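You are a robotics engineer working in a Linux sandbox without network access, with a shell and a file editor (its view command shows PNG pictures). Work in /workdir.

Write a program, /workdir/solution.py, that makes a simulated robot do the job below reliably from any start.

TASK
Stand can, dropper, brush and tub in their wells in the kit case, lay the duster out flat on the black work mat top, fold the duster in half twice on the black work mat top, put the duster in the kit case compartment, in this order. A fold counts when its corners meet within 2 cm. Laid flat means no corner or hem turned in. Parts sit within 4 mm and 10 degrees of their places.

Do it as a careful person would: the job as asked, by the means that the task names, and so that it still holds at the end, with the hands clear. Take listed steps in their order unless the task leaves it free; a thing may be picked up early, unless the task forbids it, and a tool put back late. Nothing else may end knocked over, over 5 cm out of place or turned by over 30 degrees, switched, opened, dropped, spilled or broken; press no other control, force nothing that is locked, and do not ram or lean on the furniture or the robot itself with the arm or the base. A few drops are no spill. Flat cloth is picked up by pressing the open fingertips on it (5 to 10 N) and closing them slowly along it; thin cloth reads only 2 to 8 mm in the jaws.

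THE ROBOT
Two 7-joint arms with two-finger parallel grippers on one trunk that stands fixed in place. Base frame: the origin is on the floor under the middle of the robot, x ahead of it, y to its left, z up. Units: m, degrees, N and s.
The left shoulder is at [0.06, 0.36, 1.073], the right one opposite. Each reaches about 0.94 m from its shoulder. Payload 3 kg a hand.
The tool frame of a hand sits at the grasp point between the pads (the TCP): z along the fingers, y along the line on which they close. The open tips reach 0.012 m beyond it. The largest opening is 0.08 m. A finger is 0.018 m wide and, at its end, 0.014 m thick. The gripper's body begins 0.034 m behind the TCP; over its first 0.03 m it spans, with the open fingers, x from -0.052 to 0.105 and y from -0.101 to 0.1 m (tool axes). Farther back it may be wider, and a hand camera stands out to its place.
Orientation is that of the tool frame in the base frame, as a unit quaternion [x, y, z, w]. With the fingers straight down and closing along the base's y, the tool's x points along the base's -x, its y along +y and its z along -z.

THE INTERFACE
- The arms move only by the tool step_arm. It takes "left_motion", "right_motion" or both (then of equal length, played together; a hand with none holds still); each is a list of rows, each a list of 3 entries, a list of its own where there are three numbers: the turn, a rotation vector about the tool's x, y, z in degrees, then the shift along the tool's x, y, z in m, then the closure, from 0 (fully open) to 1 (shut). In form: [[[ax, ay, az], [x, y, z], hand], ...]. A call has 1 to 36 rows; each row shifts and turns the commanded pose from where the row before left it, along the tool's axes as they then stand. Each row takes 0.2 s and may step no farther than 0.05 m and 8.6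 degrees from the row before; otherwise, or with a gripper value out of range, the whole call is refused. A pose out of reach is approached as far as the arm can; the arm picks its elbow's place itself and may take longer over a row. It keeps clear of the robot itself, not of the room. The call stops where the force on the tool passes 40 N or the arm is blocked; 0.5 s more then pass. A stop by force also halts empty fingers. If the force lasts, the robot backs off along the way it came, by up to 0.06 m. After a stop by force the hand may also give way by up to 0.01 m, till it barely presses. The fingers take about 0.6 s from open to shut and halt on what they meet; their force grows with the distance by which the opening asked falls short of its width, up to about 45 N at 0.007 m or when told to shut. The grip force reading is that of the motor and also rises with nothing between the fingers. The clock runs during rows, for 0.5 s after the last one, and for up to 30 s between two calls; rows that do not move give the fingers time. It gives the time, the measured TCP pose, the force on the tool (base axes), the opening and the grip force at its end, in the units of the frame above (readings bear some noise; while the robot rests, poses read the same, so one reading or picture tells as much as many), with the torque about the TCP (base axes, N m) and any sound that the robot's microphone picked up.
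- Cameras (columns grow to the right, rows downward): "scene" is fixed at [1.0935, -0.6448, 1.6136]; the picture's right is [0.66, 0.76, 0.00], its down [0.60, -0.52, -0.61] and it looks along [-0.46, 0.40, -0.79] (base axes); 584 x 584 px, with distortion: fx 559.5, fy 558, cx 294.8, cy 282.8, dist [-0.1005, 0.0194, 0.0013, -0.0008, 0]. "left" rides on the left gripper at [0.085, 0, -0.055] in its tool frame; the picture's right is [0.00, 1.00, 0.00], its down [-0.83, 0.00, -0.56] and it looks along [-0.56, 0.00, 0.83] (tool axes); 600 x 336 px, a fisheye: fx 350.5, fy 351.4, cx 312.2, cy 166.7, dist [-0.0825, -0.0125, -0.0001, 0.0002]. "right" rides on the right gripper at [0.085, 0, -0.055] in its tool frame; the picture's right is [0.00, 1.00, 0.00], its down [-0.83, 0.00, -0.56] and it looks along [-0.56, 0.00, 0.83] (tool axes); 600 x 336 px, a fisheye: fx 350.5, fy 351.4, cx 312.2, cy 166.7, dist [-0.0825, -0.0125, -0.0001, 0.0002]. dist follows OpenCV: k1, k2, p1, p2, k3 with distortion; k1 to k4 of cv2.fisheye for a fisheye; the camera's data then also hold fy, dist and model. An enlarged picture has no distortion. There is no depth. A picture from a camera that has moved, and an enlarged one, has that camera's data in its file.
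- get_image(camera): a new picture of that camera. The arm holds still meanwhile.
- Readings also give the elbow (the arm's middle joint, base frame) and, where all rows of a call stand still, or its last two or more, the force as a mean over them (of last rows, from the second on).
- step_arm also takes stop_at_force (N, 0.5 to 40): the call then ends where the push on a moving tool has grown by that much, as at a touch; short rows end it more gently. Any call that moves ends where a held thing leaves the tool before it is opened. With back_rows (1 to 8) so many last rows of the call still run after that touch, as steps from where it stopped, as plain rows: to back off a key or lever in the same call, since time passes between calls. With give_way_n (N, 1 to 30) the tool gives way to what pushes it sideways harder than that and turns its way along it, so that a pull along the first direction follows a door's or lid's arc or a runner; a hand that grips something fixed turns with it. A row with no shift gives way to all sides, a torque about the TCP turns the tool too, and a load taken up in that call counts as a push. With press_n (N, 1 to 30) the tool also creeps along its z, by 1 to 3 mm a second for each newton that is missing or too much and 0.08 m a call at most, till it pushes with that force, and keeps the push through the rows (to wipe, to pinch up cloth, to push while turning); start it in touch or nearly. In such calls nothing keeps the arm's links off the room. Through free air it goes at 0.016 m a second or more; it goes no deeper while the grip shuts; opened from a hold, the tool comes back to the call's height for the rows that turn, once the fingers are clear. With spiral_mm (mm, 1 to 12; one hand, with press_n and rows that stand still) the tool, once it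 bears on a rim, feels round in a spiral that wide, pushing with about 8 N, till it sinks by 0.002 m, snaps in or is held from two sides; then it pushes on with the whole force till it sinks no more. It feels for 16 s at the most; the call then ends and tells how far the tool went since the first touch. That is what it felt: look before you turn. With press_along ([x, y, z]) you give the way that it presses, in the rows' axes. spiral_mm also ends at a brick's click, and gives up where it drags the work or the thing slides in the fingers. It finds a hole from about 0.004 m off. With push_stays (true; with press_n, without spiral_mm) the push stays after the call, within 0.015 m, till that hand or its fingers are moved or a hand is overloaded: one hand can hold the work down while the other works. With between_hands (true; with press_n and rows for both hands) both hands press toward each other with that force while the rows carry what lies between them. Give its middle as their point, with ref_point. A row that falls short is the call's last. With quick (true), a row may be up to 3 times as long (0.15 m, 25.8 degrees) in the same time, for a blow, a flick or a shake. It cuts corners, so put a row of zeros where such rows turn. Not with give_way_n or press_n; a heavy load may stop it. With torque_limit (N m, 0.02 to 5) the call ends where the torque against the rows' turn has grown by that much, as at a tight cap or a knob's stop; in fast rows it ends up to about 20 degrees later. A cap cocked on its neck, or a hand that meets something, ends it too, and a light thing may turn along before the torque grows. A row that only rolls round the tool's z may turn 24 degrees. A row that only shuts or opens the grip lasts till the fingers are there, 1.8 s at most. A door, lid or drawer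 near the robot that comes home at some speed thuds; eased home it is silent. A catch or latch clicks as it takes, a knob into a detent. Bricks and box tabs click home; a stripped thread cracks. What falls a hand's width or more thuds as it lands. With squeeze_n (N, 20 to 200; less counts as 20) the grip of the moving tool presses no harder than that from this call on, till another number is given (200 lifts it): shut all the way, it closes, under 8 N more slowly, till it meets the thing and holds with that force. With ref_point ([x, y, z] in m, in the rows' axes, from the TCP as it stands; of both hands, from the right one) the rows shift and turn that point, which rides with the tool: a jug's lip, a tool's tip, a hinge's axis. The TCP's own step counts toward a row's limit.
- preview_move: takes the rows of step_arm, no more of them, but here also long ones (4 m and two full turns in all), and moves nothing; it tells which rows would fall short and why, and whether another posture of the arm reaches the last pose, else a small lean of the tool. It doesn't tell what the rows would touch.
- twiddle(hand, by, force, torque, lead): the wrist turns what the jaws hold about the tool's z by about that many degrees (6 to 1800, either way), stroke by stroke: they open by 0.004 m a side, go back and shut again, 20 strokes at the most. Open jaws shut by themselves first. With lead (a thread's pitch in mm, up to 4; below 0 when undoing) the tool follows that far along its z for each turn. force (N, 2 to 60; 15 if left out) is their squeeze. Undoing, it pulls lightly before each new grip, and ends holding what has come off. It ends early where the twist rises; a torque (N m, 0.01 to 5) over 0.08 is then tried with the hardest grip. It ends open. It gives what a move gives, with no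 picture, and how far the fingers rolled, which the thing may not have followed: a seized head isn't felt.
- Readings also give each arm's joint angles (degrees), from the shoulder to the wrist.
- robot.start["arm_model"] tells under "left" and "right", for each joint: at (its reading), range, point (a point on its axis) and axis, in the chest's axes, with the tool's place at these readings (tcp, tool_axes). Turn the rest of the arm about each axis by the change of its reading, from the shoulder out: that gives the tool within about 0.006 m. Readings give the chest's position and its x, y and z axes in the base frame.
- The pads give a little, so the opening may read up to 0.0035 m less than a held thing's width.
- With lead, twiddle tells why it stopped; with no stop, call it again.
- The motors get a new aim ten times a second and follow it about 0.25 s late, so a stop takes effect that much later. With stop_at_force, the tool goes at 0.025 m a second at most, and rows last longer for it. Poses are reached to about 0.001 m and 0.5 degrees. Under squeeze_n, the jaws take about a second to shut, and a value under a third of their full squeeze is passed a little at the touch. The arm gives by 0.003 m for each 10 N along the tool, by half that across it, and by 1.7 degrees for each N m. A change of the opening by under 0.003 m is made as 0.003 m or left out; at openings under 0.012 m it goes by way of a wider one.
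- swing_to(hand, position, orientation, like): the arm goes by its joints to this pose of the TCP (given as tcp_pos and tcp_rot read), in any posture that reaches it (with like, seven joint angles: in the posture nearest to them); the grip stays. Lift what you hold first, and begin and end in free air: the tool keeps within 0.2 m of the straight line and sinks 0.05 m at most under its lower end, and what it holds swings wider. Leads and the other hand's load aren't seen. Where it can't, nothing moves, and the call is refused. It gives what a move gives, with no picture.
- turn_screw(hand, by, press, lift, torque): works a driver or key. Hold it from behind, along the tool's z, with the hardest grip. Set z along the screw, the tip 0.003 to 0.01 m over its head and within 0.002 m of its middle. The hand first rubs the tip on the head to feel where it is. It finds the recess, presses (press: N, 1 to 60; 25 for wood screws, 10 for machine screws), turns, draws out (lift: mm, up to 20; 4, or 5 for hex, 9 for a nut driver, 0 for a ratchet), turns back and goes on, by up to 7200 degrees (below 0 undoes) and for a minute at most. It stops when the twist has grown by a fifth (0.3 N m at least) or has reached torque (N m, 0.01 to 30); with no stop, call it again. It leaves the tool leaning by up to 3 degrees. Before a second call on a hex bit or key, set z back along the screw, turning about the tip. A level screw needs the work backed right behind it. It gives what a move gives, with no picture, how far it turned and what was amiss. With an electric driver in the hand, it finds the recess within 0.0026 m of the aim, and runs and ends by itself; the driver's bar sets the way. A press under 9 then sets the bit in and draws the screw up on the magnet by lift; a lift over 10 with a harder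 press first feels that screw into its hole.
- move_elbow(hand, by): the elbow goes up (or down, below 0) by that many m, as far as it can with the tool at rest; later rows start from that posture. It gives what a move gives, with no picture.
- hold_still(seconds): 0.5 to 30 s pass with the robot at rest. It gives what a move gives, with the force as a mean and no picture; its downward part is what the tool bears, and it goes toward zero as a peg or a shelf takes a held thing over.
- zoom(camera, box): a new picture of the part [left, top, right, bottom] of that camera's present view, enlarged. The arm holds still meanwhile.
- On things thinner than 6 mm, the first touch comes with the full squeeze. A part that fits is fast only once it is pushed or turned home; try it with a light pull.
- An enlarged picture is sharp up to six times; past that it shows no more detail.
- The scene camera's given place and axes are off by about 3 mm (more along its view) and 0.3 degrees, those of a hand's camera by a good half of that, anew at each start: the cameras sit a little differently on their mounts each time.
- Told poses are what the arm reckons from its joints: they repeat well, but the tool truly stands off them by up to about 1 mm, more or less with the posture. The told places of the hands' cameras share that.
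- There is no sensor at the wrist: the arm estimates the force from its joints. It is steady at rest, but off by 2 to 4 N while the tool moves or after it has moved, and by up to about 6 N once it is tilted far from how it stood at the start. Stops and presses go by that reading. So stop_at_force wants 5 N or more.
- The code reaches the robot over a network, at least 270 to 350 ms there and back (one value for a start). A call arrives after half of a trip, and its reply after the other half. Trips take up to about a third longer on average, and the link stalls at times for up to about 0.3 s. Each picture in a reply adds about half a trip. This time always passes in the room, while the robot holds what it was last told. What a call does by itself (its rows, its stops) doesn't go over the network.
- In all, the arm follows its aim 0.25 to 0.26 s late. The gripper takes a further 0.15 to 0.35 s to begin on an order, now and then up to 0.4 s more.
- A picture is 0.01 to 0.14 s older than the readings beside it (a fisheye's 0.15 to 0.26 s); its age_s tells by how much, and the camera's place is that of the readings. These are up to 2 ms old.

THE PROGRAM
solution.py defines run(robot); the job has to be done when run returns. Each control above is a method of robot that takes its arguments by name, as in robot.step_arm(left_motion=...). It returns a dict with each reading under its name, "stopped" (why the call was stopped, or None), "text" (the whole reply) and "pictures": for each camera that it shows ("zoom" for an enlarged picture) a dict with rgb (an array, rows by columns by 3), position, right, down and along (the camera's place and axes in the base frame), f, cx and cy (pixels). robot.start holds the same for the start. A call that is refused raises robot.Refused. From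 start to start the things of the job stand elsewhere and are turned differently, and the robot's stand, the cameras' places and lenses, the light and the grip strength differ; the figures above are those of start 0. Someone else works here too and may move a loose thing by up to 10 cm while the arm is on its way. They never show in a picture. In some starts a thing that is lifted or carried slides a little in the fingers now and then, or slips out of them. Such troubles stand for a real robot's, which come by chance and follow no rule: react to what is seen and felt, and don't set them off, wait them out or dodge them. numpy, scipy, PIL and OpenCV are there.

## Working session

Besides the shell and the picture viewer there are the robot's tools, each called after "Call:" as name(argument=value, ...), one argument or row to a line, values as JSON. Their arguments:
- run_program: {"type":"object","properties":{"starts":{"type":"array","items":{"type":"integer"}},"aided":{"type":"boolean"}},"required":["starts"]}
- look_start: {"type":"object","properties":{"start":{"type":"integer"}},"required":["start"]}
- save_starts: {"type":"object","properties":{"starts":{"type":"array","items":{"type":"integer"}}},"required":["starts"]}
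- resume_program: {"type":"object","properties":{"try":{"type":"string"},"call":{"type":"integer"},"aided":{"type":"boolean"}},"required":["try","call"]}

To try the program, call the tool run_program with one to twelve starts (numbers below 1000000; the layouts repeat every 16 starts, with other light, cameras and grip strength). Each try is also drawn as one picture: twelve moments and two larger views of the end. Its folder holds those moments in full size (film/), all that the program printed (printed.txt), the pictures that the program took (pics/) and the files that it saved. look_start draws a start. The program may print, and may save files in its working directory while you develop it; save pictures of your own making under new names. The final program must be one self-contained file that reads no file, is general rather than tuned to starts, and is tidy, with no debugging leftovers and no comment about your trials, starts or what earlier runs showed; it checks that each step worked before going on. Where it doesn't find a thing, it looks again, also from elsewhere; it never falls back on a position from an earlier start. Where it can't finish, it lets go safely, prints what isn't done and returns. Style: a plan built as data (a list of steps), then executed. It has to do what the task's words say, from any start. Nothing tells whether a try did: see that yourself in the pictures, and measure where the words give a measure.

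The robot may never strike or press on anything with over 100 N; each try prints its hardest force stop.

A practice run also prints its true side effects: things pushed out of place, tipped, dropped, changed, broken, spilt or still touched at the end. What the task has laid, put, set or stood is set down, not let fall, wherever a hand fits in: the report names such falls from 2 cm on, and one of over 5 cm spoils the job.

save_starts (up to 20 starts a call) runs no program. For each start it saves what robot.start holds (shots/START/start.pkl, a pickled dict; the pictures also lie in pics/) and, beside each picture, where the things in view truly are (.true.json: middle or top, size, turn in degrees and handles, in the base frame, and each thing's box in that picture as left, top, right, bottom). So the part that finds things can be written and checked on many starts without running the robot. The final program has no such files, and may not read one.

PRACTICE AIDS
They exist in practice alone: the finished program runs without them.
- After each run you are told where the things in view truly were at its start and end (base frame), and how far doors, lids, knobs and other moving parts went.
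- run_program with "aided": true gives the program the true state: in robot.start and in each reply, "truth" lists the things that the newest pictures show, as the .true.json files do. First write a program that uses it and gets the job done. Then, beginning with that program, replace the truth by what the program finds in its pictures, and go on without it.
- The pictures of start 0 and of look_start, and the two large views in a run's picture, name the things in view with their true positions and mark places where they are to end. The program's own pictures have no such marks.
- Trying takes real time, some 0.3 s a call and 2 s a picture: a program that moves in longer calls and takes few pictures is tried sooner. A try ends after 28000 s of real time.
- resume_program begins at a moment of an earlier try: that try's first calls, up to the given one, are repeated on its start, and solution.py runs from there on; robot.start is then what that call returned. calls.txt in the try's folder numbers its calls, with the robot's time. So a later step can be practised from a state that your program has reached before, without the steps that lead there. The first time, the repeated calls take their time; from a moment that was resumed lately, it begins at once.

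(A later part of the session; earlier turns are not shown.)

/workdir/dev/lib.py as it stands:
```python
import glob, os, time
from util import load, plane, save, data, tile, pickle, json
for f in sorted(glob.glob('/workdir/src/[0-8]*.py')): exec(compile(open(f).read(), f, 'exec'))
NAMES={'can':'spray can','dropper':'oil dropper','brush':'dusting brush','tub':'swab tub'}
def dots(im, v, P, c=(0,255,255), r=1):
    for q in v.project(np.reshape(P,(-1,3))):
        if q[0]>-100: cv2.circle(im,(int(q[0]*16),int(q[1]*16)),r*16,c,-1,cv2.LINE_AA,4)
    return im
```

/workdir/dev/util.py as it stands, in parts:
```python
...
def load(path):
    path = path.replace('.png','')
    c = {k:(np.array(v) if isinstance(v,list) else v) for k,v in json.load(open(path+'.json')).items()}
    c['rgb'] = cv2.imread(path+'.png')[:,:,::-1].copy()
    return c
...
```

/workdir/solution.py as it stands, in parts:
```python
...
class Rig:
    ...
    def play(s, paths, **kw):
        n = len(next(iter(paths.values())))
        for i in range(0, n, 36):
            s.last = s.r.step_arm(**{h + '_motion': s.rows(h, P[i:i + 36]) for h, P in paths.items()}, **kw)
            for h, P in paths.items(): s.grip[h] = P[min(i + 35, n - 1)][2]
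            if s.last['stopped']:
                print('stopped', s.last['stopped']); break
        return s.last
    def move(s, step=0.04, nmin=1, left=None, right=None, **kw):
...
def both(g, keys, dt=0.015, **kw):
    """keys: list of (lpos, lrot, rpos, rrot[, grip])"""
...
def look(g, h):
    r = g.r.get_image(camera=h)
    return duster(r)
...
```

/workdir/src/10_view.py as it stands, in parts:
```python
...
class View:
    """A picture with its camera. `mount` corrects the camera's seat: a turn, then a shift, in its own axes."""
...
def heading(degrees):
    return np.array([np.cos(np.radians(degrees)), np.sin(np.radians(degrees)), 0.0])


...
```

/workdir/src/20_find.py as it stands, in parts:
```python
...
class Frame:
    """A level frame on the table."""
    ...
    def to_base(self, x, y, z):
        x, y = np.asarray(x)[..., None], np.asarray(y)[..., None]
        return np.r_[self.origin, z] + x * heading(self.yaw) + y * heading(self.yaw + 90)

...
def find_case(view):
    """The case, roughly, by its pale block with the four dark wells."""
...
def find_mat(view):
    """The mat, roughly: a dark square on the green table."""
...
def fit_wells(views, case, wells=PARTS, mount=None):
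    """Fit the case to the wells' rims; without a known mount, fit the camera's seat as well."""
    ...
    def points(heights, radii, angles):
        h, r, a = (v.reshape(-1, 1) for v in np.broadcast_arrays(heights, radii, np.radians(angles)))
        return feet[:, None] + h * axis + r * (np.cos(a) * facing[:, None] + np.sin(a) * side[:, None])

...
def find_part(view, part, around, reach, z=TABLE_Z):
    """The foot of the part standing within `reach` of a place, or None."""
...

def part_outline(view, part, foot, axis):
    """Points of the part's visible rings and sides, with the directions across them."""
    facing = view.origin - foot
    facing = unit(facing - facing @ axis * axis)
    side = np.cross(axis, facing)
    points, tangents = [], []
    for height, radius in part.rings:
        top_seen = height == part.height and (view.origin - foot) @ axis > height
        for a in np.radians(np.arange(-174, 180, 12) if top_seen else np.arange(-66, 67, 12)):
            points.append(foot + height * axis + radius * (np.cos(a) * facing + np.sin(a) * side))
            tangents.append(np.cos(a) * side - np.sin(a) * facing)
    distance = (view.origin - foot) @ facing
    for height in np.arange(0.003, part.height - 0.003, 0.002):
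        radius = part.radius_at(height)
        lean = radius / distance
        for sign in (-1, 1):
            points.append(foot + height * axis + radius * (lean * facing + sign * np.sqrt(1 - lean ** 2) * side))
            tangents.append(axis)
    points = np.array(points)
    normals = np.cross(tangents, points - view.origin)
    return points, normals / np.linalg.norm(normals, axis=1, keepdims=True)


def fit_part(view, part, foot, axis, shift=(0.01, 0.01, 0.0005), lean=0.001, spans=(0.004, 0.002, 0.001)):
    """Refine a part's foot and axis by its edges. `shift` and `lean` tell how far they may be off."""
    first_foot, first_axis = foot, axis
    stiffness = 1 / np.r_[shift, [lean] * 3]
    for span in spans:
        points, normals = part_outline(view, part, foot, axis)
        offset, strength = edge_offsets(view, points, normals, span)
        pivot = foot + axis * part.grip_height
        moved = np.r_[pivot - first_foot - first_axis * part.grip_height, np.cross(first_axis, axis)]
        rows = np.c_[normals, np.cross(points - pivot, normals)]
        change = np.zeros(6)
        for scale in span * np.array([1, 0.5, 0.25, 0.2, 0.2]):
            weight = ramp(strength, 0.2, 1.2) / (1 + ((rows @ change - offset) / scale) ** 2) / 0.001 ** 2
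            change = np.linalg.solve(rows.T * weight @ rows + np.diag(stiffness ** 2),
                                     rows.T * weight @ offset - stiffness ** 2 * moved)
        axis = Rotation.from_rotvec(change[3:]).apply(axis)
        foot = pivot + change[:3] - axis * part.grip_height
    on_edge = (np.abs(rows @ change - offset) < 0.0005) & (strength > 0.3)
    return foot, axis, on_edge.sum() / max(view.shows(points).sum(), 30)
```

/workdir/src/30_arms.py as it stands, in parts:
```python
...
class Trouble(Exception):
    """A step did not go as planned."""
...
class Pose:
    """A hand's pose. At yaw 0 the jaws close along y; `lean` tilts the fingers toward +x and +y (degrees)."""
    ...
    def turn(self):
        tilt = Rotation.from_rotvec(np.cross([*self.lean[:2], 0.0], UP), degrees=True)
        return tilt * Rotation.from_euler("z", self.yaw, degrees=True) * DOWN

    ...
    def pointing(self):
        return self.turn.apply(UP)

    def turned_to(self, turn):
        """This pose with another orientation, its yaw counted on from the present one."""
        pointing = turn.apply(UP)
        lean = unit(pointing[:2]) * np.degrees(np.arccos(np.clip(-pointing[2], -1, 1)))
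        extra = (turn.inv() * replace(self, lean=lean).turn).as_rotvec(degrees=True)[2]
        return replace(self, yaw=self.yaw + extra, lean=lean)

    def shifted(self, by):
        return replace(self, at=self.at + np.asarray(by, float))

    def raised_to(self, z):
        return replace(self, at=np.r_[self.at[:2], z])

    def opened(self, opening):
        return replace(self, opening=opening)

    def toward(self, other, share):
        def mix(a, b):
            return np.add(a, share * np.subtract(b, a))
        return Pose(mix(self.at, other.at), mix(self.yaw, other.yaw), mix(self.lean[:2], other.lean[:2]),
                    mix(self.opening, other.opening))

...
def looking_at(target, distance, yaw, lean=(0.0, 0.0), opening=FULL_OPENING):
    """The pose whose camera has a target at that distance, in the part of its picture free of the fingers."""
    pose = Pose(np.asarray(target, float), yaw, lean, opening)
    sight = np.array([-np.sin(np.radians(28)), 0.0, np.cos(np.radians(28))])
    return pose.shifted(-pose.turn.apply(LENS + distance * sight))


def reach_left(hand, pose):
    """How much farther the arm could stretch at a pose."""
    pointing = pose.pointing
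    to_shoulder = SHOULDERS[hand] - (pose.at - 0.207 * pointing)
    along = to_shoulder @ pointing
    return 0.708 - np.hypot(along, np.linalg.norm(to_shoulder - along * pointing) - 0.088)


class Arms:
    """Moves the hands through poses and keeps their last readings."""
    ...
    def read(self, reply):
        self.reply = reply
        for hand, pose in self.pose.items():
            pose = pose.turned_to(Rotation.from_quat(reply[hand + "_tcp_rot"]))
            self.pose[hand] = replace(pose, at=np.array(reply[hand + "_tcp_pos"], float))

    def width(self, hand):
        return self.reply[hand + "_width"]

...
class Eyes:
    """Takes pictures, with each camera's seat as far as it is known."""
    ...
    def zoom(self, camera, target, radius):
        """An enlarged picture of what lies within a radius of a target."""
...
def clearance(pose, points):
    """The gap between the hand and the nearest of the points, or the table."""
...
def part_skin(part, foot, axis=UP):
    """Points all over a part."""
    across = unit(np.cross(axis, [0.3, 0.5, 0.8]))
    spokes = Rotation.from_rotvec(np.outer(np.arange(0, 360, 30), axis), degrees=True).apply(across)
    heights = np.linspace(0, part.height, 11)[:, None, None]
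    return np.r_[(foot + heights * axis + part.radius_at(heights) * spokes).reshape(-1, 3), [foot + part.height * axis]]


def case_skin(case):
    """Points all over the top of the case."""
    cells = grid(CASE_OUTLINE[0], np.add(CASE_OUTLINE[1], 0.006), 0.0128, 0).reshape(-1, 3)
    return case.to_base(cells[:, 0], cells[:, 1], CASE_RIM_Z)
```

```bash
cd /workdir; python3 - <<'E'
import re
p='src/20_find.py'; s=open(p).read()
s=s.replace('''def part_outline(view, part, foot, axis):
    """Points of the part's visible rings and sides, with the directions across them."""''','''def part_outline(view, part, foot, axis, heights):
    """Points of the part's visible rings and sides between two heights, with the directions across them."""''')
s=s.replace('''    normals = np.cross(tangents, points - view.origin)
    return points, normals / np.linalg.norm(normals, axis=1, keepdims=True)''','''    normals = np.cross(tangents, points - view.origin)
    kept = np.abs((points - foot) @ axis - np.mean(heights)) <= np.ptp(heights) / 2 + 1e-6
    return points[kept], (normals / np.linalg.norm(normals, axis=1, keepdims=True))[kept]''')
s=s.replace('''def fit_part(view, part, foot, axis, shift=(0.01, 0.01, 0.0005), lean=0.001, spans=(0.004, 0.002, 0.001)):''','''def fit_part(view, part, foot, axis, shift, lean, heights=(0, 1), spans=(0.004, 0.002, 0.001)):''')
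s=s.replace("part_outline(view, part, foot, axis)\n","part_outline(view, part, foot, axis, heights)\n")
open(p,'w').write(s)
E
cat > src/40_parts.py <<'E'


# ---------------------------------------------------------------- standing the parts in their wells

TRAVEL_Z = 0.93         # an empty hand passes over everything on the bench at this height
LOOK_Z = 0.862          # no point of a hand is lower than this while it looks at a part
PARKED = {"left": Pose(np.array([0.50, 0.30, 1.02]), 0.0, opening=FULL_OPENING),
          "right": Pose(np.array([0.50, -0.45, 1.02]), 0.0, opening=FULL_OPENING)}


def gripping(part, foot, axis, azimuth, tilt, opening):
    """The pose that holds a part by its top, the fingers tilted against its axis toward an azimuth."""
    return Pose(foot + axis * part.grip_height, azimuth, tilt * heading(azimuth)[:2], opening)


def backed_off(pose):
    """The pose drawn back along the fingers till the whole hand is above the tallest part."""
    lowest = clearance(pose, np.zeros((0, 3))) + MAT_Z
    return pose.shifted(pose.pointing * max(LOOK_Z - lowest, 0.045) / pose.pointing[2])


def rate_grip(pose, obstacles):
    """How good a grip pose is: room around the hand on its way in counts most."""
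    if reach_left("right", pose) < 0:
        return -1.0
    room = min(clearance(pose.toward(backed_off(pose), share), obstacles) for share in (0, 0.3, 0.6))
    return min(room, 0.012) + 0.1 * min(reach_left("right", pose), 0.02) - 0.00002 * abs(pose.yaw - 15)


class Bench:
    """What is known about the things on the bench, and the ways to find them."""

    def __init__(self, robot):
        self.arms = Arms(robot)
        self.eyes = Eyes(robot, self.arms)
        self.case = self.mat = None
        self.spots = {}         # foot and axis of each part
        self.seated = []

    def travel(self, hand, pose):
        """Take an empty hand to a pose, over everything."""
        now = self.arms.pose[hand]
        way = [now.raised_to(max(now.at[2], TRAVEL_Z)), pose.raised_to(max(pose.at[2], TRAVEL_Z)), pose]
        self.arms.move({hand: way[now.at[2] >= TRAVEL_Z:3 - (pose.at[2] >= TRAVEL_Z)]}, step=0.048)

    def well(self, part):
        return self.case.to_base(0, part.well_y, CASE_FLOOR_Z)

    def obstacles(self, but):
        return np.concatenate([case_skin(self.case)]
                              + [part_skin(part, *spot) for part, spot in self.spots.items() if part is not but])

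    def overviews(self):
        """Pictures of the whole bench, from one place after another."""
        yield View(self.eyes.first["scene"])
        for hand in SHOULDERS:
            self.travel(hand, PARKED[hand].shifted([-0.15, 0, 0]))
        yield self.eyes.look("scene")
        for y in (-0.5, -0.15):
            self.travel("right", looking_at([0.75, y, TABLE_Z], 0.5, 0))
            yield self.eyes.look("right")

    def get_bearings(self):
        """Find the mat and the case, and seat the right hand's camera by the wells."""
        self.case = self.mat = None
        for view in self.overviews():
            self.case, self.mat = self.case or find_case(view), self.mat or find_mat(view)
            if self.case and self.mat:
                break
        else:
            raise Trouble("the mat or the case is not to be seen")
        self.travel("left", PARKED["left"])
        views = []
        for yaw, tilt, distance in ((90, 20, 0.28), (0, 0, 0.30), (0, 15, 0.22), (-90, 20, 0.26)):
            middle = self.case.to_base(0, 0, CASE_BLOCK_Z)
            self.travel("right", looking_at(middle, distance, yaw, (tilt, 0)))
            views.append(self.eyes.zoom("right", middle, 0.11 if views else 0.13))
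            if len(views) == 1:
                self.case = find_case(views[0]) or self.case
        self.case, mount, on_rim = fit_wells(views, self.case)
        if on_rim < 0.6:
            raise Trouble("the wells are not where they seemed to be")
        self.eyes.mount["right"] = mount

    def note_parts(self, view, parts, around, reach):
        """Note those of the parts that a picture shows near a place, and return them."""
        found = []
        for part in parts:
            foot = find_part(view, part, around, reach)
            if foot is not None:
                found.append(part)
                if part not in self.spots or np.linalg.norm(foot - self.spots[part][0]) > 0.008:
                    self.spots[part] = (foot, UP)
        return found

    def survey(self):
        """Look from several sides till all parts that are not yet seated are found."""
        missing = [part for part in PARTS if part not in self.seated]
        for part in missing:
            self.spots.pop(part, None)
        middle = self.case.to_base(-0.05, 0.16, TABLE_Z + 0.03)
        for yaw, tilt in ((-90, 12), (90, 12), (0, 15)):
            self.travel("right", looking_at(middle, 0.42, yaw, tilt * heading(yaw)[:2]))
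            for side in (-0.11, 0.11):
                view = self.eyes.zoom("right", middle + side * heading(yaw + 90), 0.19)
                found = self.note_parts(view, missing, middle, 0.35)
                missing = [part for part in missing if part not in found]
                if not missing:
                    return

    def plan_grip(self, part):
        """The poses that take a part and put it in its well, with the same tilt in both."""
        obstacles, options = self.obstacles(part), []
        for tilt in (0, 10, 20, 30, 38, 45):
            picks, places = (
                sorted(((rate_grip(pose, obstacles), pose) for pose in
                        (gripping(part, *spot, azimuth, tilt, part.grip_width + slack) for azimuth in range(-105, 136, 15))),
                       key=lambda rated: -rated[0])[:3]
                for spot, slack in ((self.spots[part], 0.018), ((self.well(part), UP), 0.008)))
            options += [(min(a, b) + 0.2 * (a + b) - 0.00004 * tilt, pick, place)
                        for a, pick in picks for b, place in places if min(a, b) > -0.002]
        for _, pick, place in sorted(options, key=lambda option: -option[0])[:12]:
            way = [backed_off(pick), pick, pick.shifted(0.07 * UP), place.shifted(0.07 * UP), place, backed_off(place)]
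            if self.arms.can_follow("right", way):
                return pick, place
        raise Trouble(f"there is no room to take the {part.name}")

    def line_up(self, part):
        """Bring the hand before a part and measure it from there; returns the poses to take and to place it."""
        for _ in range(4):
            if part not in self.spots:
                self.survey()
            if part not in self.spots:
                raise Trouble(f"the {part.name} is not to be seen")
            pick, place = self.plan_grip(part)
            self.travel("right", backed_off(pick))
            before = dict(self.spots)
            loose = [other for other in PARTS if other not in self.seated]
            if part not in self.note_parts(self.eyes.look("right"), loose, pick.at, 0.16):
                del self.spots[part]
                continue
            foot, axis = self.spots[part]
            view = self.eyes.zoom("right", foot + axis * part.height / 2, 0.65 * part.height)
            foot, axis, _ = fit_part(view, part, foot, axis, (0.01, 0.01, 0.001), 0.01)
            foot, axis, quality = fit_part(view, part, foot, axis, (0.003, 0.003, 0.002), 0.05)
            self.spots[part] = (foot, axis)
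            pick = replace(pick, at=foot + axis * part.grip_height)
            if quality > 0.5 and np.linalg.norm(foot - before[part][0]) < 0.012 and (
                    rate_grip(pick, self.obstacles(part)) > 0.004 or all(
                        self.spots[other] is before.get(other) for other in self.spots if other is not part)):
                return pick, place
        raise Trouble(f"the {part.name} cannot be made out")

    def carry(self, part, goal):
        """Carry the part in the hand to a pose, no higher than needed."""
        start, obstacles = self.arms.pose["right"], self.obstacles(part)
        foot = self.spots[part][0] - start.at
        for z in np.arange(max(start.at[2], goal.at[2]), 1.0, 0.01):
            way = [start.raised_to(z), goal.raised_to(z), goal]
            poses = [way[0].toward(way[1], share) for share in np.linspace(0, 1, 13)]
            above_foot = obstacles[obstacles[:, 2] > z + foot[2] - 0.012]
            if all(clearance(pose, obstacles) > 0.012 and np.linalg.norm(
                    above_foot[:, :2] - pose.at[:2], axis=1).min(initial=1) > part.radius + 0.012 for pose in poses):
                break
        self.arms.move({"right": way}, step=0.03)

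    def measure_held(self, view, part, hold):
        """Foot and axis of the part in the hand, given how it was last seen in the tool frame."""
        pose = self.arms.pose["right"]
        foot, axis = pose.at + pose.turn.apply(hold[0]), pose.turn.apply(hold[1])
        fits = [fit_part(view, part, foot - axis * sunk, axis, (0.004, 0.004, 0.006), 0.1, (0, part.grip_height - 0.016))
                for sunk in (0, 0.005, 0.01, -0.005)]
        return max(fits, key=lambda fit: fit[2])

    def in_hand(self, foot, axis):
        pose = self.arms.pose["right"]
        return pose.turn.inv().apply(foot - pose.at), pose.turn.inv().apply(axis)

    def lower_into_well(self, part, hold):
        """Line the held part up with its well by sight, and let it down till it stands on the well's floor."""
        arms = self.arms
        for attempt in range(4):
            view = self.eyes.look("right")
            foot, axis, quality = self.measure_held(view, part, hold)
            if quality > 0.4:
                hold = self.in_hand(foot, axis)
            empty = [other for other in PARTS if other not in self.seated]
            case, _, on_rim = fit_wells([view], self.case, empty, self.eyes.mount["right"])
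            log("wells", case.origin - self.case.origin, case.yaw - self.case.yaw, on_rim)
            pose = arms.pose["right"]
            upright = Rotation.align_vectors([UP], [pose.turn.apply(hold[1])])[0] * pose.turn
            seat = replace(pose.turned_to(upright), at=self.well(part) - upright.apply(hold[0]))
            depth = CASE_BLOCK_Z - CASE_FLOOR_Z
            arms.move({"right": [seat.shifted((depth + 0.02) * UP), seat.shifted((depth + 0.005) * UP)]}, step=0.02)
            arms.play({"right": [seat.shifted(-0.004 * UP)]}, step=0.004, stop_at_force=7)
            if arms.pose["right"].at[2] < seat.at[2] + 0.004:
                return
            arms.move({"right": [seat.shifted((depth + 0.03) * UP)]})
        raise Trouble(f"the {part.name} does not go into its well")

    def sits_in_well(self, part):
        well = self.well(part)
        view = self.eyes.zoom("right", well + UP * (0.013 + part.height / 2), 0.6 * part.height)
        foot, axis, quality = fit_part(view, part, well, UP, (0.002, 0.002, 0.004), 0.05, (0.029, 1))
        middle = foot + axis * part.height / 2 - well - UP * part.height / 2
        return quality > 0.45 and np.linalg.norm(middle) < 0.004 and axis[2] > np.cos(np.radians(8))

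    def stand_part(self, part):
        """Take a part and stand it in its well."""
        arms = self.arms
        pick, place = self.line_up(part)
        arms.move({"right": [pick.toward(backed_off(pick), 0.75)]}, step=0.02)
        arms.move({"right": [pick]}, step=0.005, stop_at_force=7)
        arms.move({"right": [pick.opened(0)]})
        if abs(arms.width("right") - part.grip_width) > 0.007:
            raise Trouble(f"the {part.name} is not in the jaws")
        hold = self.in_hand(*self.spots[part])
        self.carry(part, place.opened(0).shifted(0.06 * UP))
        self.lower_into_well(part, hold)
        let_go = arms.pose["right"].opened(arms.width("right") + 0.01)
        arms.move({"right": [let_go]})
        arms.move({"right": [backed_off(let_go)]}, step=0.015)
        self.spots[part] = (self.well(part), UP)
        if not self.sits_in_well(part):
            raise Trouble(f"the {part.name} does not sit in its well")
        self.seated.append(part)
E
cat > dev/devtools.py <<'E'


# ======== dev only
import time, traceback, pickle
_LOG = open('log.txt', 'w')
np.set_printoptions(precision=4, suppress=True, linewidth=200)
def log(*a):
    print(*[round(x, 4) if isinstance(x, float) else x for x in a], file=_LOG, flush=True)
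TRUTH = {}
_NAMES = {'can': 'spray can', 'dropper': 'oil dropper', 'brush': 'dusting brush', 'tub': 'swab tub'}
class Spy:
    def __init__(s, robot):
        s._r = robot; s.start = dict(robot.start); s.Refused = robot.Refused; s.n = 0; s.t0 = time.time()
        if not s.start.get('pictures') or len(s.start['pictures']) < 3:
            s.start['pictures'] = {c: robot.get_image(camera=c)['pictures'][c] for c in ('scene', 'left', 'right')}
        s._t(robot.start)
    def _t(s, r):
        for t in r.get('truth', []) or []: TRUTH[t['name']] = t
    def __getattr__(s, name):
        f = getattr(s._r, name)
        def g(**kw):
            r = f(**kw); s.n += 1; s._t(r)
            o = {k: (len(v) if k.endswith('motion') else v) for k, v in kw.items()}
            if name == 'step_arm':
                log(f"#{s.n} t={r['clock']} real={time.time()-s.t0:.0f}", o, 'STOP ' + str(r['stopped']) if r['stopped'] else '', r.get('sound', ''),
                    *[f"| {h[0]} {r[h+'_tcp_pos']} F{r[h+'_wrist_force']} w{r[h+'_width']} g{r[h+'_gripper_force']}" for h in ('left', 'right') if h + '_motion' in kw])
                extra = {k: v for k, v in r.items() if k not in s._r.start and k not in ('truth', 'pictures', 'arm_model')}
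                if extra: log('    extra', extra)
            else:
                log(f"#{s.n}", name, o, *[v for k, v in r.items() if 'fall short' in k])
            return r
        return g
def _wrap(name, show):
    f = globals()[name]
    def g(*a, **k):
        r = f(*a, **k)
        try: log('   ', name, *show(r, *a, **k))
        except Exception as e: log('   ', name, 'logfail', e)
        return r
    globals()[name] = g
def _vs(part, foot, axis):
    t = TRUTH.get(_NAMES[part.name])
    return '' if t is None else f"err {((foot + axis * part.height / 2 - t['centre']) * 1e3).round(1)} tilt {t.get('tilt')}"
_wrap('fit_part', lambda r, v, p, *a, **k: (p.name, r[0], np.degrees(r[1][:2]).round(1), round(r[2], 2), _vs(p, r[0], r[1])))
_wrap('find_part', lambda r, v, p, *a, **k: (p.name, r))
_wrap('fit_wells', lambda r, *a, **k: (r[0].origin, round(r[0].yaw, 2), round(r[2], 2)))
_wrap('find_case', lambda r, *a, **k: (r,))
_wrap('find_mat', lambda r, *a, **k: (r,))
E
cat > dev/x_parts.py <<'E'
def run(robot):
    b = Bench(Spy(robot))
    try:
        b.get_bearings()
        for p in PARTS:
            log('=====', p.name)
            b.stand_part(p)
        print('parts ok')
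    except Exception as e:
        log(traceback.format_exc()); print('FAIL', repr(e))
E
cat > dev/build.sh <<'E'
#!/bin/bash
# build.sh experiment.py
cd /workdir; cat src/[0-8]*.py dev/devtools.py "$@" > solution.py; python3 -m py_compile solution.py && rm -rf __pycache__
E
chmod +x dev/build.sh; dev/build.sh dev/x_parts.py
cat > dev/t_plan.py <<'E'
from lib import *
class A:
    def can_follow(s,*a): return True
for s in range(16):
    T={t['name']:t for t in json.load(open(f'../shots/{s}/pics/000_scene.true.json'))['things']}
    b=Bench.__new__(Bench); b.arms=A(); b.case=Frame(np.array(T['kit case compartment']['top'][:2])+[0.124,0],0); b.seated=[]
    b.spots={p:(np.r_[T[NAMES[p.name]]['centre'][:2],0.74],UP) for p in PARTS}
    out=[]; t0=time.time()
    for p in PARTS:
        try:
            a,c=b.plan_grip(p); o=b.obstacles(p)
            out.append(f"{p.name[0]} t{np.hypot(*a.lean):.0f} {a.yaw:4d}>{c.yaw:4d} c{clearance(a,o)*1e3:3.0f},{clearance(c,o)*1e3:3.0f} r{reach_left('right',a)*1e3:3.0f},{reach_left('right',c)*1e3:3.0f}")
        except Trouble as e: out.append(str(e))
        b.spots[p]=(b.well(p),UP)
    print(s,' | '.join(out),round(time.time()-t0,1))
E
cd dev; python3 t_plan.py
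```

```text
0 c t0   15>  15 c 48, 42 r175, 44 | d t20   30>  75 c  7, 12 r 65, 30 | b t0  -15>  45 c 23, 14 r 94, 23 | t t30  -15>  45 c  7, 11 r 20, 37 2.9
1 c t10   15>  15 c 49, 50 r114, 33 | d t20   15>  60 c 16,  7 r220, 13 | b t20   15>  45 c 57, 14 r296, 20 | t t38   15>  45 c 10, 10 r  3, 18 2.2
2 c t30   15>  15 c 31, 47 r 24,130 | d t20   15>  75 c 31, 12 r320, 44 | b t0   15>  45 c 33, 14 r205, 36 | t t0   30>  45 c 27, 12 r 32, 21 2.9
3 c t45   15>  15 c 20, 16 r 24,148 | d t20   15>  75 c 27, 12 r321, 44 | b t0   15>  45 c 33, 14 r208, 36 | t t0    0>  45 c 26, 12 r131, 21 2.6
4 c t30   15>  15 c 24, 40 r 36,130 | d t20   15>  75 c 19, 12 r199, 44 | b t0  -30>  45 c 29, 14 r 74, 36 | t t10   15>  45 c 14, 15 r 38, 36 2.4
5 c t20   15>  15 c 28, 46 r 34,109 | d t20   15>  75 c 31, 12 r318, 44 | b t0   15>  45 c 21, 14 r186, 36 | t t0    0>  45 c 21, 12 r121, 21 2.1
6 c t45   15>  15 c 12, 16 r 18,148 | d t20    0>  75 c 11, 12 r291, 44 | b t0   15>  45 c 33, 14 r296, 36 | t t0  -15>  45 c 15, 12 r 86, 21 2.1
7 c t30   15>  15 c 36, 47 r 33,130 | d t20   15>  75 c 28, 12 r348, 44 | b t0   15>  45 c 33, 14 r240, 36 | t t0   30>  45 c 28, 12 r 32, 21 1.9
8 c t10   15>  15 c 21, 39 r 44, 83 | d t38  -15>  30 c 18, -1 r  8,114 | b t0   15>  45 c 41, 14 r160, 36 | t t0   45>  45 c 18, 12 r 68, 21 2.6
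9 c t0   15>  15 c 48, 52 r 44, 44 | d t20   15>  75 c 23, 12 r247, 30 | b t0   15>  45 c 32, 14 r150, 23 | t t30    0>  45 c 34, 11 r 15, 37 2.7
10 c t0   15>  15 c 48, 52 r115, 51 | d t20   15>  75 c 25, 12 r  2, 44 | b t0   15>  45 c 29, 14 r196, 36 | t t0   15>  45 c 39, 12 r266, 21 2.2
11 c t0   15>  15 c 55, 52 r 52, 51 | d t20   15>  75 c 18, 12 r317, 44 | b t38  -15>  45 c 13, 12 r 28, 85 | t t0   15>  45 c 23, 12 r180, 21 2.1
12 c t0   15>  15 c 48, 52 r 61, 51 | d t20  -75>  75 c 18, 12 r  8, 44 | b t45   15>  75 c 29, 13 r  9, 21 | t t0   15>  45 c 22, 12 r189, 21 2.4
13 c t20   15>  15 c 37, 41 r 32,109 | d t20   15>  75 c 13, 12 r290, 44 | b t0   15>  45 c 39, 14 r181, 36 | t t0  -15>  45 c 17, 12 r 89, 21 2.2
14 c t0   15>  15 c 43, 51 r 49, 51 | d t20   30>  75 c 13, 12 r264, 44 | b t0   15>  45 c 33, 14 r223, 36 | t t0    0>  45 c 20, 12 r117, 21 2.4
15 c t0   15>  15 c 42, 36 r 19, 51 | d t20   15>  75 c 26, 12 r321, 44 | b t0   15>  45 c 34, 14 r177, 36 | t t0  -15>  45 c 20, 12 r 96, 21 2.5
```

Call:
run_program(
  starts=[1,3,6,12,14,9],
  aided=true,
)

```text
start 1: the program ran to its end; ended at 0 s after 0 calls; force stops 0; side effects: none; picture: runs/008_start1/film.png
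truly, at the start (base frame, m): spray can middle [0.773, -0.356, 0.794], turned -177.0 degrees; oil dropper middle [0.687, -0.364, 0.777], turned 154.0 degrees; dusting brush middle [0.614, -0.33, 0.786], turned 77.0 degrees; swab tub middle [0.942, -0.356, 0.779], turned -161.0 degrees; duster middle [0.738, 0.13, 0.756], its own corners [[0.653, 0.221, 0.746], [0.634, 0.039, 0.745], [0.844, 0.04, 0.745], [0.845, 0.221, 0.745]], 54% lying open; black work mat top top [0.78, -0.145, 0.742], turned -90.0 degrees; kit case compartment top [0.725, -0.517, 0.744], turned -90.0 degrees; rag dish middle [0.74, 0.13, 0.751], turned -90.0 degrees; new battery middle [0.67, 0.288, 0.771], turned -82.0 degrees; kit case middle [0.76, -0.517, 0.757], turned -90.0 degrees; thick lens middle [0.768, 0.36, 0.85], turned -90.0 degrees
truly, at the end (base frame, m): spray can middle [0.773, -0.356, 0.794], turned -177.0 degrees; oil dropper middle [0.687, -0.364, 0.777], turned 154.0 degrees; dusting brush middle [0.614, -0.33, 0.786], turned 77.0 degrees; swab tub middle [0.942, -0.356, 0.779], turned -161.0 degrees; duster middle [0.738, 0.13, 0.756], its own corners [[0.653, 0.221, 0.746], [0.634, 0.039, 0.745], [0.844, 0.04, 0.745], [0.845, 0.221, 0.745]], 54% lying open; black work mat top top [0.78, -0.145, 0.742], turned -90.0 degrees; kit case compartment top [0.725, -0.517, 0.744], turned -90.0 degrees; rag dish middle [0.74, 0.13, 0.751], turned -90.0 degrees; new battery middle [0.67, 0.288, 0.771], turned -82.0 degrees; kit case middle [0.76, -0.517, 0.757], turned -90.0 degrees; thick lens middle [0.768, 0.36, 0.85], turned -90.0 degrees
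FAIL TypeError('slice indices must be integers or None or have an __index__ method')

start 3: the program ran to its end; ended at 0 s after 0 calls; force stops 0; side effects: none; picture: runs/008_start3/film.png
truly, at the start (base frame, m): spray can middle [0.933, -0.355, 0.794], turned -153.0 degrees; oil dropper middle [0.583, -0.359, 0.777], turned -29.0 degrees; dusting brush middle [0.645, -0.38, 0.785], turned -97.0 degrees; swab tub middle [0.722, -0.35, 0.779], turned -81.0 degrees; duster middle [0.676, 0.133, 0.756], its own corners [[0.591, 0.223, 0.746], [0.574, 0.04, 0.745], [0.784, 0.044, 0.745], [0.783, 0.225, 0.745]], 55% lying open; black work mat top top [0.73, -0.145, 0.742], turned -90.0 degrees; kit case compartment top [0.675, -0.517, 0.744], turned -90.0 degrees; rag dish middle [0.679, 0.133, 0.751], turned -89.0 degrees; thick lens middle [0.718, 0.36, 0.85], turned -90.0 degrees; new battery middle [0.62, 0.288, 0.771], turned -82.0 degrees; reflector cup middle [0.718, 0.36, 0.833], turned -90.0 degrees; lantern head middle [0.718, 0.36, 0.825], turned -90.0 degrees; light puck middle [0.718, 0.36, 0.826], turned -90.0 degrees; kit case middle [0.71, -0.517, 0.757], turned -90.0 degrees; lantern body middle [0.718, 0.36, 0.769], turned -90.0 degrees; scrap tray middle [0.862, 0.26, 0.755], turned -90.0 degrees
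truly, at the end (base frame, m): spray can middle [0.933, -0.355, 0.794], turned -153.0 degrees; oil dropper middle [0.583, -0.359, 0.777], turned -29.0 degrees; dusting brush middle [0.645, -0.38, 0.785], turned -97.0 degrees; swab tub middle [0.722, -0.35, 0.779], turned -81.0 degrees; duster middle [0.676, 0.133, 0.756], its own corners [[0.591, 0.223, 0.746], [0.574, 0.04, 0.745], [0.784, 0.044, 0.745], [0.783, 0.225, 0.745]], 55% lying open; black work mat top top [0.73, -0.145, 0.742], turned -90.0 degrees; kit case compartment top [0.675, -0.517, 0.744], turned -90.0 degrees; rag dish middle [0.679, 0.133, 0.751], turned -89.0 degrees; thick lens middle [0.718, 0.36, 0.85], turned -90.0 degrees; new battery middle [0.62, 0.288, 0.771], turned -82.0 degrees; reflector cup middle [0.718, 0.36, 0.833], turned -90.0 degrees; lantern head middle [0.718, 0.36, 0.825], turned -90.0 degrees; light puck middle [0.718, 0.36, 0.826], turned -90.0 degrees; kit case middle [0.71, -0.517, 0.757], turned -90.0 degrees; lantern body middle [0.718, 0.36, 0.769], turned -90.0 degrees; scrap tray middle [0.862, 0.26, 0.755], turned -90.0 degrees
FAIL TypeError('slice indices must be integers or None or have an __index__ method')

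start 6: the program ran to its end; ended at 0 s after 0 calls; force stops 0; side effects: none; picture: runs/008_start6/film.png
truly, at the start (base frame, m): spray can middle [0.936, -0.42, 0.794], turned 52.0 degrees; oil dropper middle [0.616, -0.37, 0.777], turned -17.0 degrees; dusting brush middle [0.557, -0.382, 0.785], turned -79.0 degrees; swab tub middle [0.767, -0.352, 0.779], turned 163.0 degrees; duster middle [0.676, 0.137, 0.756], its own corners [[0.582, 0.217, 0.746], [0.584, 0.033, 0.745], [0.793, 0.06, 0.745], [0.772, 0.24, 0.745]], 54% lying open; black work mat top top [0.73, -0.145, 0.742], turned -90.0 degrees; kit case compartment top [0.675, -0.517, 0.744], turned -90.0 degrees; rag dish middle [0.679, 0.137, 0.751], turned -83.0 degrees; new battery middle [0.62, 0.288, 0.771], turned -82.0 degrees; thick lens middle [0.718, 0.36, 0.85], turned -90.0 degrees; lantern head middle [0.718, 0.36, 0.825], turned -90.0 degrees; kit case middle [0.71, -0.517, 0.757], turned -90.0 degrees
truly, at the end (base frame, m): spray can middle [0.936, -0.42, 0.794], turned 52.0 degrees; oil dropper middle [0.616, -0.37, 0.777], turned -17.0 degrees; dusting brush middle [0.557, -0.382, 0.785], turned -79.0 degrees; swab tub middle [0.767, -0.352, 0.779], turned 163.0 degrees; duster middle [0.676, 0.137, 0.756], its own corners [[0.582, 0.217, 0.746], [0.584, 0.033, 0.745], [0.793, 0.06, 0.745], [0.772, 0.24, 0.745]], 54% lying open; black work mat top top [0.73, -0.145, 0.742], turned -90.0 degrees; kit case compartment top [0.675, -0.517, 0.744], turned -90.0 degrees; rag dish middle [0.679, 0.137, 0.751], turned -83.0 degrees; new battery middle [0.62, 0.288, 0.771], turned -82.0 degrees; thick lens middle [0.718, 0.36, 0.85], turned -90.0 degrees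; lantern head middle [0.718, 0.36, 0.825], turned -90.0 degrees; kit case middle [0.71, -0.517, 0.757], turned -90.0 degrees
FAIL TypeError('slice indices must be integers or None or have an __index__ method')

start 12: the program ran to its end; ended at 0 s after 0 calls; force stops 0; side effects: none; picture: runs/008_start12/film.png
truly, at the start (base frame, m): spray can middle [0.794, -0.376, 0.794], turned -94.0 degrees; oil dropper middle [0.859, -0.375, 0.777], turned 65.0 degrees; dusting brush middle [0.942, -0.28, 0.785], turned 164.0 degrees; swab tub middle [0.664, -0.358, 0.779], turned -119.0 degrees; duster middle [0.677, 0.145, 0.756], its own corners [[0.593, 0.236, 0.746], [0.573, 0.054, 0.745], [0.783, 0.054, 0.745], [0.786, 0.235, 0.745]], 52% lying open; black work mat top top [0.73, -0.145, 0.742], turned -90.0 degrees; kit case compartment top [0.675, -0.517, 0.744], turned -90.0 degrees; rag dish middle [0.68, 0.144, 0.751], turned -90.0 degrees; new battery middle [0.62, 0.288, 0.771], turned -82.0 degrees; kit case middle [0.71, -0.517, 0.757], turned -90.0 degrees; thick lens middle [0.718, 0.36, 0.85], turned -90.0 degrees; reflector cup middle [0.718, 0.36, 0.833], turned -90.0 degrees; lantern head middle [0.718, 0.36, 0.825], turned -90.0 degrees; light puck middle [0.718, 0.36, 0.826], turned -90.0 degrees
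truly, at the end (base frame, m): spray can middle [0.794, -0.376, 0.794], turned -94.0 degrees; oil dropper middle [0.859, -0.375, 0.777], turned 65.0 degrees; dusting brush middle [0.942, -0.28, 0.785], turned 164.0 degrees; swab tub middle [0.664, -0.358, 0.779], turned -119.0 degrees; duster middle [0.677, 0.145, 0.756], its own corners [[0.593, 0.236, 0.746], [0.573, 0.054, 0.745], [0.783, 0.054, 0.745], [0.786, 0.235, 0.745]], 52% lying open; black work mat top top [0.73, -0.145, 0.742], turned -90.0 degrees; kit case compartment top [0.675, -0.517, 0.744], turned -90.0 degrees; rag dish middle [0.68, 0.144, 0.751], turned -90.0 degrees; new battery middle [0.62, 0.288, 0.771], turned -82.0 degrees; kit case middle [0.71, -0.517, 0.757], turned -90.0 degrees; thick lens middle [0.718, 0.36, 0.85], turned -90.0 degrees; reflector cup middle [0.718, 0.36, 0.833], turned -90.0 degrees; lantern head middle [0.718, 0.36, 0.825], turned -90.0 degrees; light puck middle [0.718, 0.36, 0.826], turned -90.0 degrees
FAIL TypeError('slice indices must be integers or None or have an __index__ method')

start 14: the program ran to its end; ended at 0 s after 0 calls; force stops 0; side effects: none; picture: runs/008_start14/film.png
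truly, at the start (base frame, m): spray can middle [0.806, -0.336, 0.794], turned -51.0 degrees; oil dropper middle [0.632, -0.258, 0.779], turned -163.0 degrees; dusting brush middle [0.631, -0.375, 0.785], turned -118.0 degrees; swab tub middle [0.736, -0.351, 0.779], turned -96.0 degrees; duster middle [0.667, 0.153, 0.756], its own corners [[0.584, 0.246, 0.746], [0.562, 0.064, 0.745], [0.772, 0.061, 0.745], [0.777, 0.242, 0.745]], 53% lying open; black work mat top top [0.73, -0.145, 0.742], turned -90.0 degrees; kit case compartment top [0.675, -0.517, 0.744], turned -90.0 degrees; rag dish middle [0.669, 0.153, 0.751], turned -91.0 degrees; new battery middle [0.62, 0.288, 0.771], turned -82.0 degrees
truly, at the end (base frame, m): spray can middle [0.806, -0.336, 0.794], turned -51.0 degrees; oil dropper middle [0.632, -0.258, 0.779], turned -163.0 degrees; dusting brush middle [0.631, -0.375, 0.785], turned -118.0 degrees; swab tub middle [0.736, -0.351, 0.779], turned -96.0 degrees; duster middle [0.667, 0.153, 0.756], its own corners [[0.584, 0.246, 0.746], [0.562, 0.064, 0.745], [0.772, 0.061, 0.745], [0.777, 0.242, 0.745]], 53% lying open; black work mat top top [0.73, -0.145, 0.742], turned -90.0 degrees; kit case compartment top [0.675, -0.517, 0.744], turned -90.0 degrees; rag dish middle [0.669, 0.153, 0.751], turned -91.0 degrees; new battery middle [0.62, 0.288, 0.771], turned -82.0 degrees
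FAIL TypeError('slice indices must be integers or None or have an __index__ method')

start 9: the program ran to its end; ended at 0 s after 0 calls; force stops 0; side effects: none; picture: runs/008_start9/film.png
truly, at the start (base frame, m): spray can middle [0.809, -0.418, 0.794], turned -125.0 degrees; oil dropper middle [0.656, -0.413, 0.777], turned 51.0 degrees; dusting brush middle [0.703, -0.395, 0.785], turned -10.0 degrees; swab tub middle [0.919, -0.41, 0.779], turned 49.0 degrees; duster middle [0.673, 0.102, 0.756], its own corners [[0.594, 0.198, 0.746], [0.564, 0.017, 0.745], [0.774, 0.006, 0.745], [0.786, 0.187, 0.745]], 54% lying open; black work mat top top [0.73, -0.195, 0.742], turned -90.0 degrees; kit case compartment top [0.675, -0.567, 0.744], turned -90.0 degrees; new battery middle [0.62, 0.238, 0.771], turned -82.0 degrees; rag dish middle [0.676, 0.102, 0.751], turned -93.0 degrees; thick lens middle [0.718, 0.31, 0.85], turned -90.0 degrees; reflector cup middle [0.718, 0.31, 0.833], turned -90.0 degrees; lantern head middle [0.718, 0.31, 0.825], turned -90.0 degrees; sponge middle [0.2, -0.72, 0.776]; lantern body middle [0.718, 0.31, 0.769], turned -90.0 degrees
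truly, at the end (base frame, m): spray can middle [0.809, -0.418, 0.794], turned -125.0 degrees; oil dropper middle [0.656, -0.413, 0.777], turned 51.0 degrees; dusting brush middle [0.703, -0.395, 0.785], turned -10.0 degrees; swab tub middle [0.919, -0.41, 0.779], turned 49.0 degrees; duster middle [0.673, 0.102, 0.756], its own corners [[0.594, 0.198, 0.746], [0.564, 0.017, 0.745], [0.774, 0.006, 0.745], [0.786, 0.187, 0.745]], 54% lying open; black work mat top top [0.73, -0.195, 0.742], turned -90.0 degrees; kit case compartment top [0.675, -0.567, 0.744], turned -90.0 degrees; new battery middle [0.62, 0.238, 0.771], turned -82.0 degrees; rag dish middle [0.676, 0.102, 0.751], turned -93.0 degrees; thick lens middle [0.718, 0.31, 0.85], turned -90.0 degrees; reflector cup middle [0.718, 0.31, 0.833], turned -90.0 degrees; lantern head middle [0.718, 0.31, 0.825], turned -90.0 degrees; sponge middle [0.2, -0.72, 0.776]; lantern body middle [0.718, 0.31, 0.769], turned -90.0 degrees
FAIL TypeError('slice indices must be integers or None or have an __index__ method')
```

```bash
cd /workdir; python3 - <<'E'
p='src/40_parts.py'; s=open(p).read()
old=s[s.index("        way = [now.raised_to(max(now.at[2], TRAVEL_Z))"):s.index("    def well(self")]
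s=s.replace(old,'''        over = [end.raised_to(TRAVEL_Z) for end in (now, pose) if end.at[2] < TRAVEL_Z]
        self.arms.move({hand: [*over, pose]}, step=0.048)

''')
open(p,'w').write(s)
E
dev/build.sh dev/x_parts.py
```

```text
(no output)
```

Call:
run_program(
  starts=[14],
  aided=true,
)

```text
start 14: the program ran to its end; ended at 134 s after 79 calls; force stops 0; side effects: none; picture: runs/009_start14/film.png
truly, at the start (base frame, m): spray can middle [0.806, -0.336, 0.794], turned -51.0 degrees; oil dropper middle [0.632, -0.258, 0.779], turned -163.0 degrees; dusting brush middle [0.631, -0.375, 0.785], turned -118.0 degrees; swab tub middle [0.736, -0.351, 0.779], turned -96.0 degrees; duster middle [0.667, 0.153, 0.756], its own corners [[0.584, 0.246, 0.746], [0.562, 0.064, 0.745], [0.772, 0.061, 0.745], [0.777, 0.242, 0.745]], 53% lying open; black work mat top top [0.73, -0.145, 0.742], turned -90.0 degrees; kit case compartment top [0.675, -0.517, 0.744], turned -90.0 degrees; rag dish middle [0.669, 0.153, 0.751], turned -91.0 degrees; new battery middle [0.62, 0.288, 0.771], turned -82.0 degrees
truly, at the end (base frame, m): spray can middle [0.801, -0.444, 0.798], turned -50.0 degrees; oil dropper middle [0.799, -0.489, 0.781], turned -118.0 degrees; dusting brush middle [0.799, -0.531, 0.789], turned -89.0 degrees; swab tub middle [0.8, -0.585, 0.783], turned -52.0 degrees; duster middle [0.667, 0.153, 0.756], its own corners [[0.584, 0.246, 0.746], [0.562, 0.064, 0.745], [0.772, 0.061, 0.745], [0.777, 0.242, 0.745]], 53% lying open; black work mat top top [0.73, -0.145, 0.742], turned -90.0 degrees; kit case compartment top [0.676, -0.516, 0.744], turned -90.0 degrees; kit case middle [0.711, -0.517, 0.757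], turned -90.0 degrees; new battery middle [0.62, 0.288, 0.771], turned -82.0 degrees; thick lens middle [0.718, 0.36, 0.85], turned -90.0 degrees; lantern head middle [0.718, 0.36, 0.825], turned -90.0 degrees; lantern body middle [0.718, 0.36, 0.769], turned -90.0 degrees; rag dish middle [0.669, 0.153, 0.751], turned -91.0 degrees
parts ok
```

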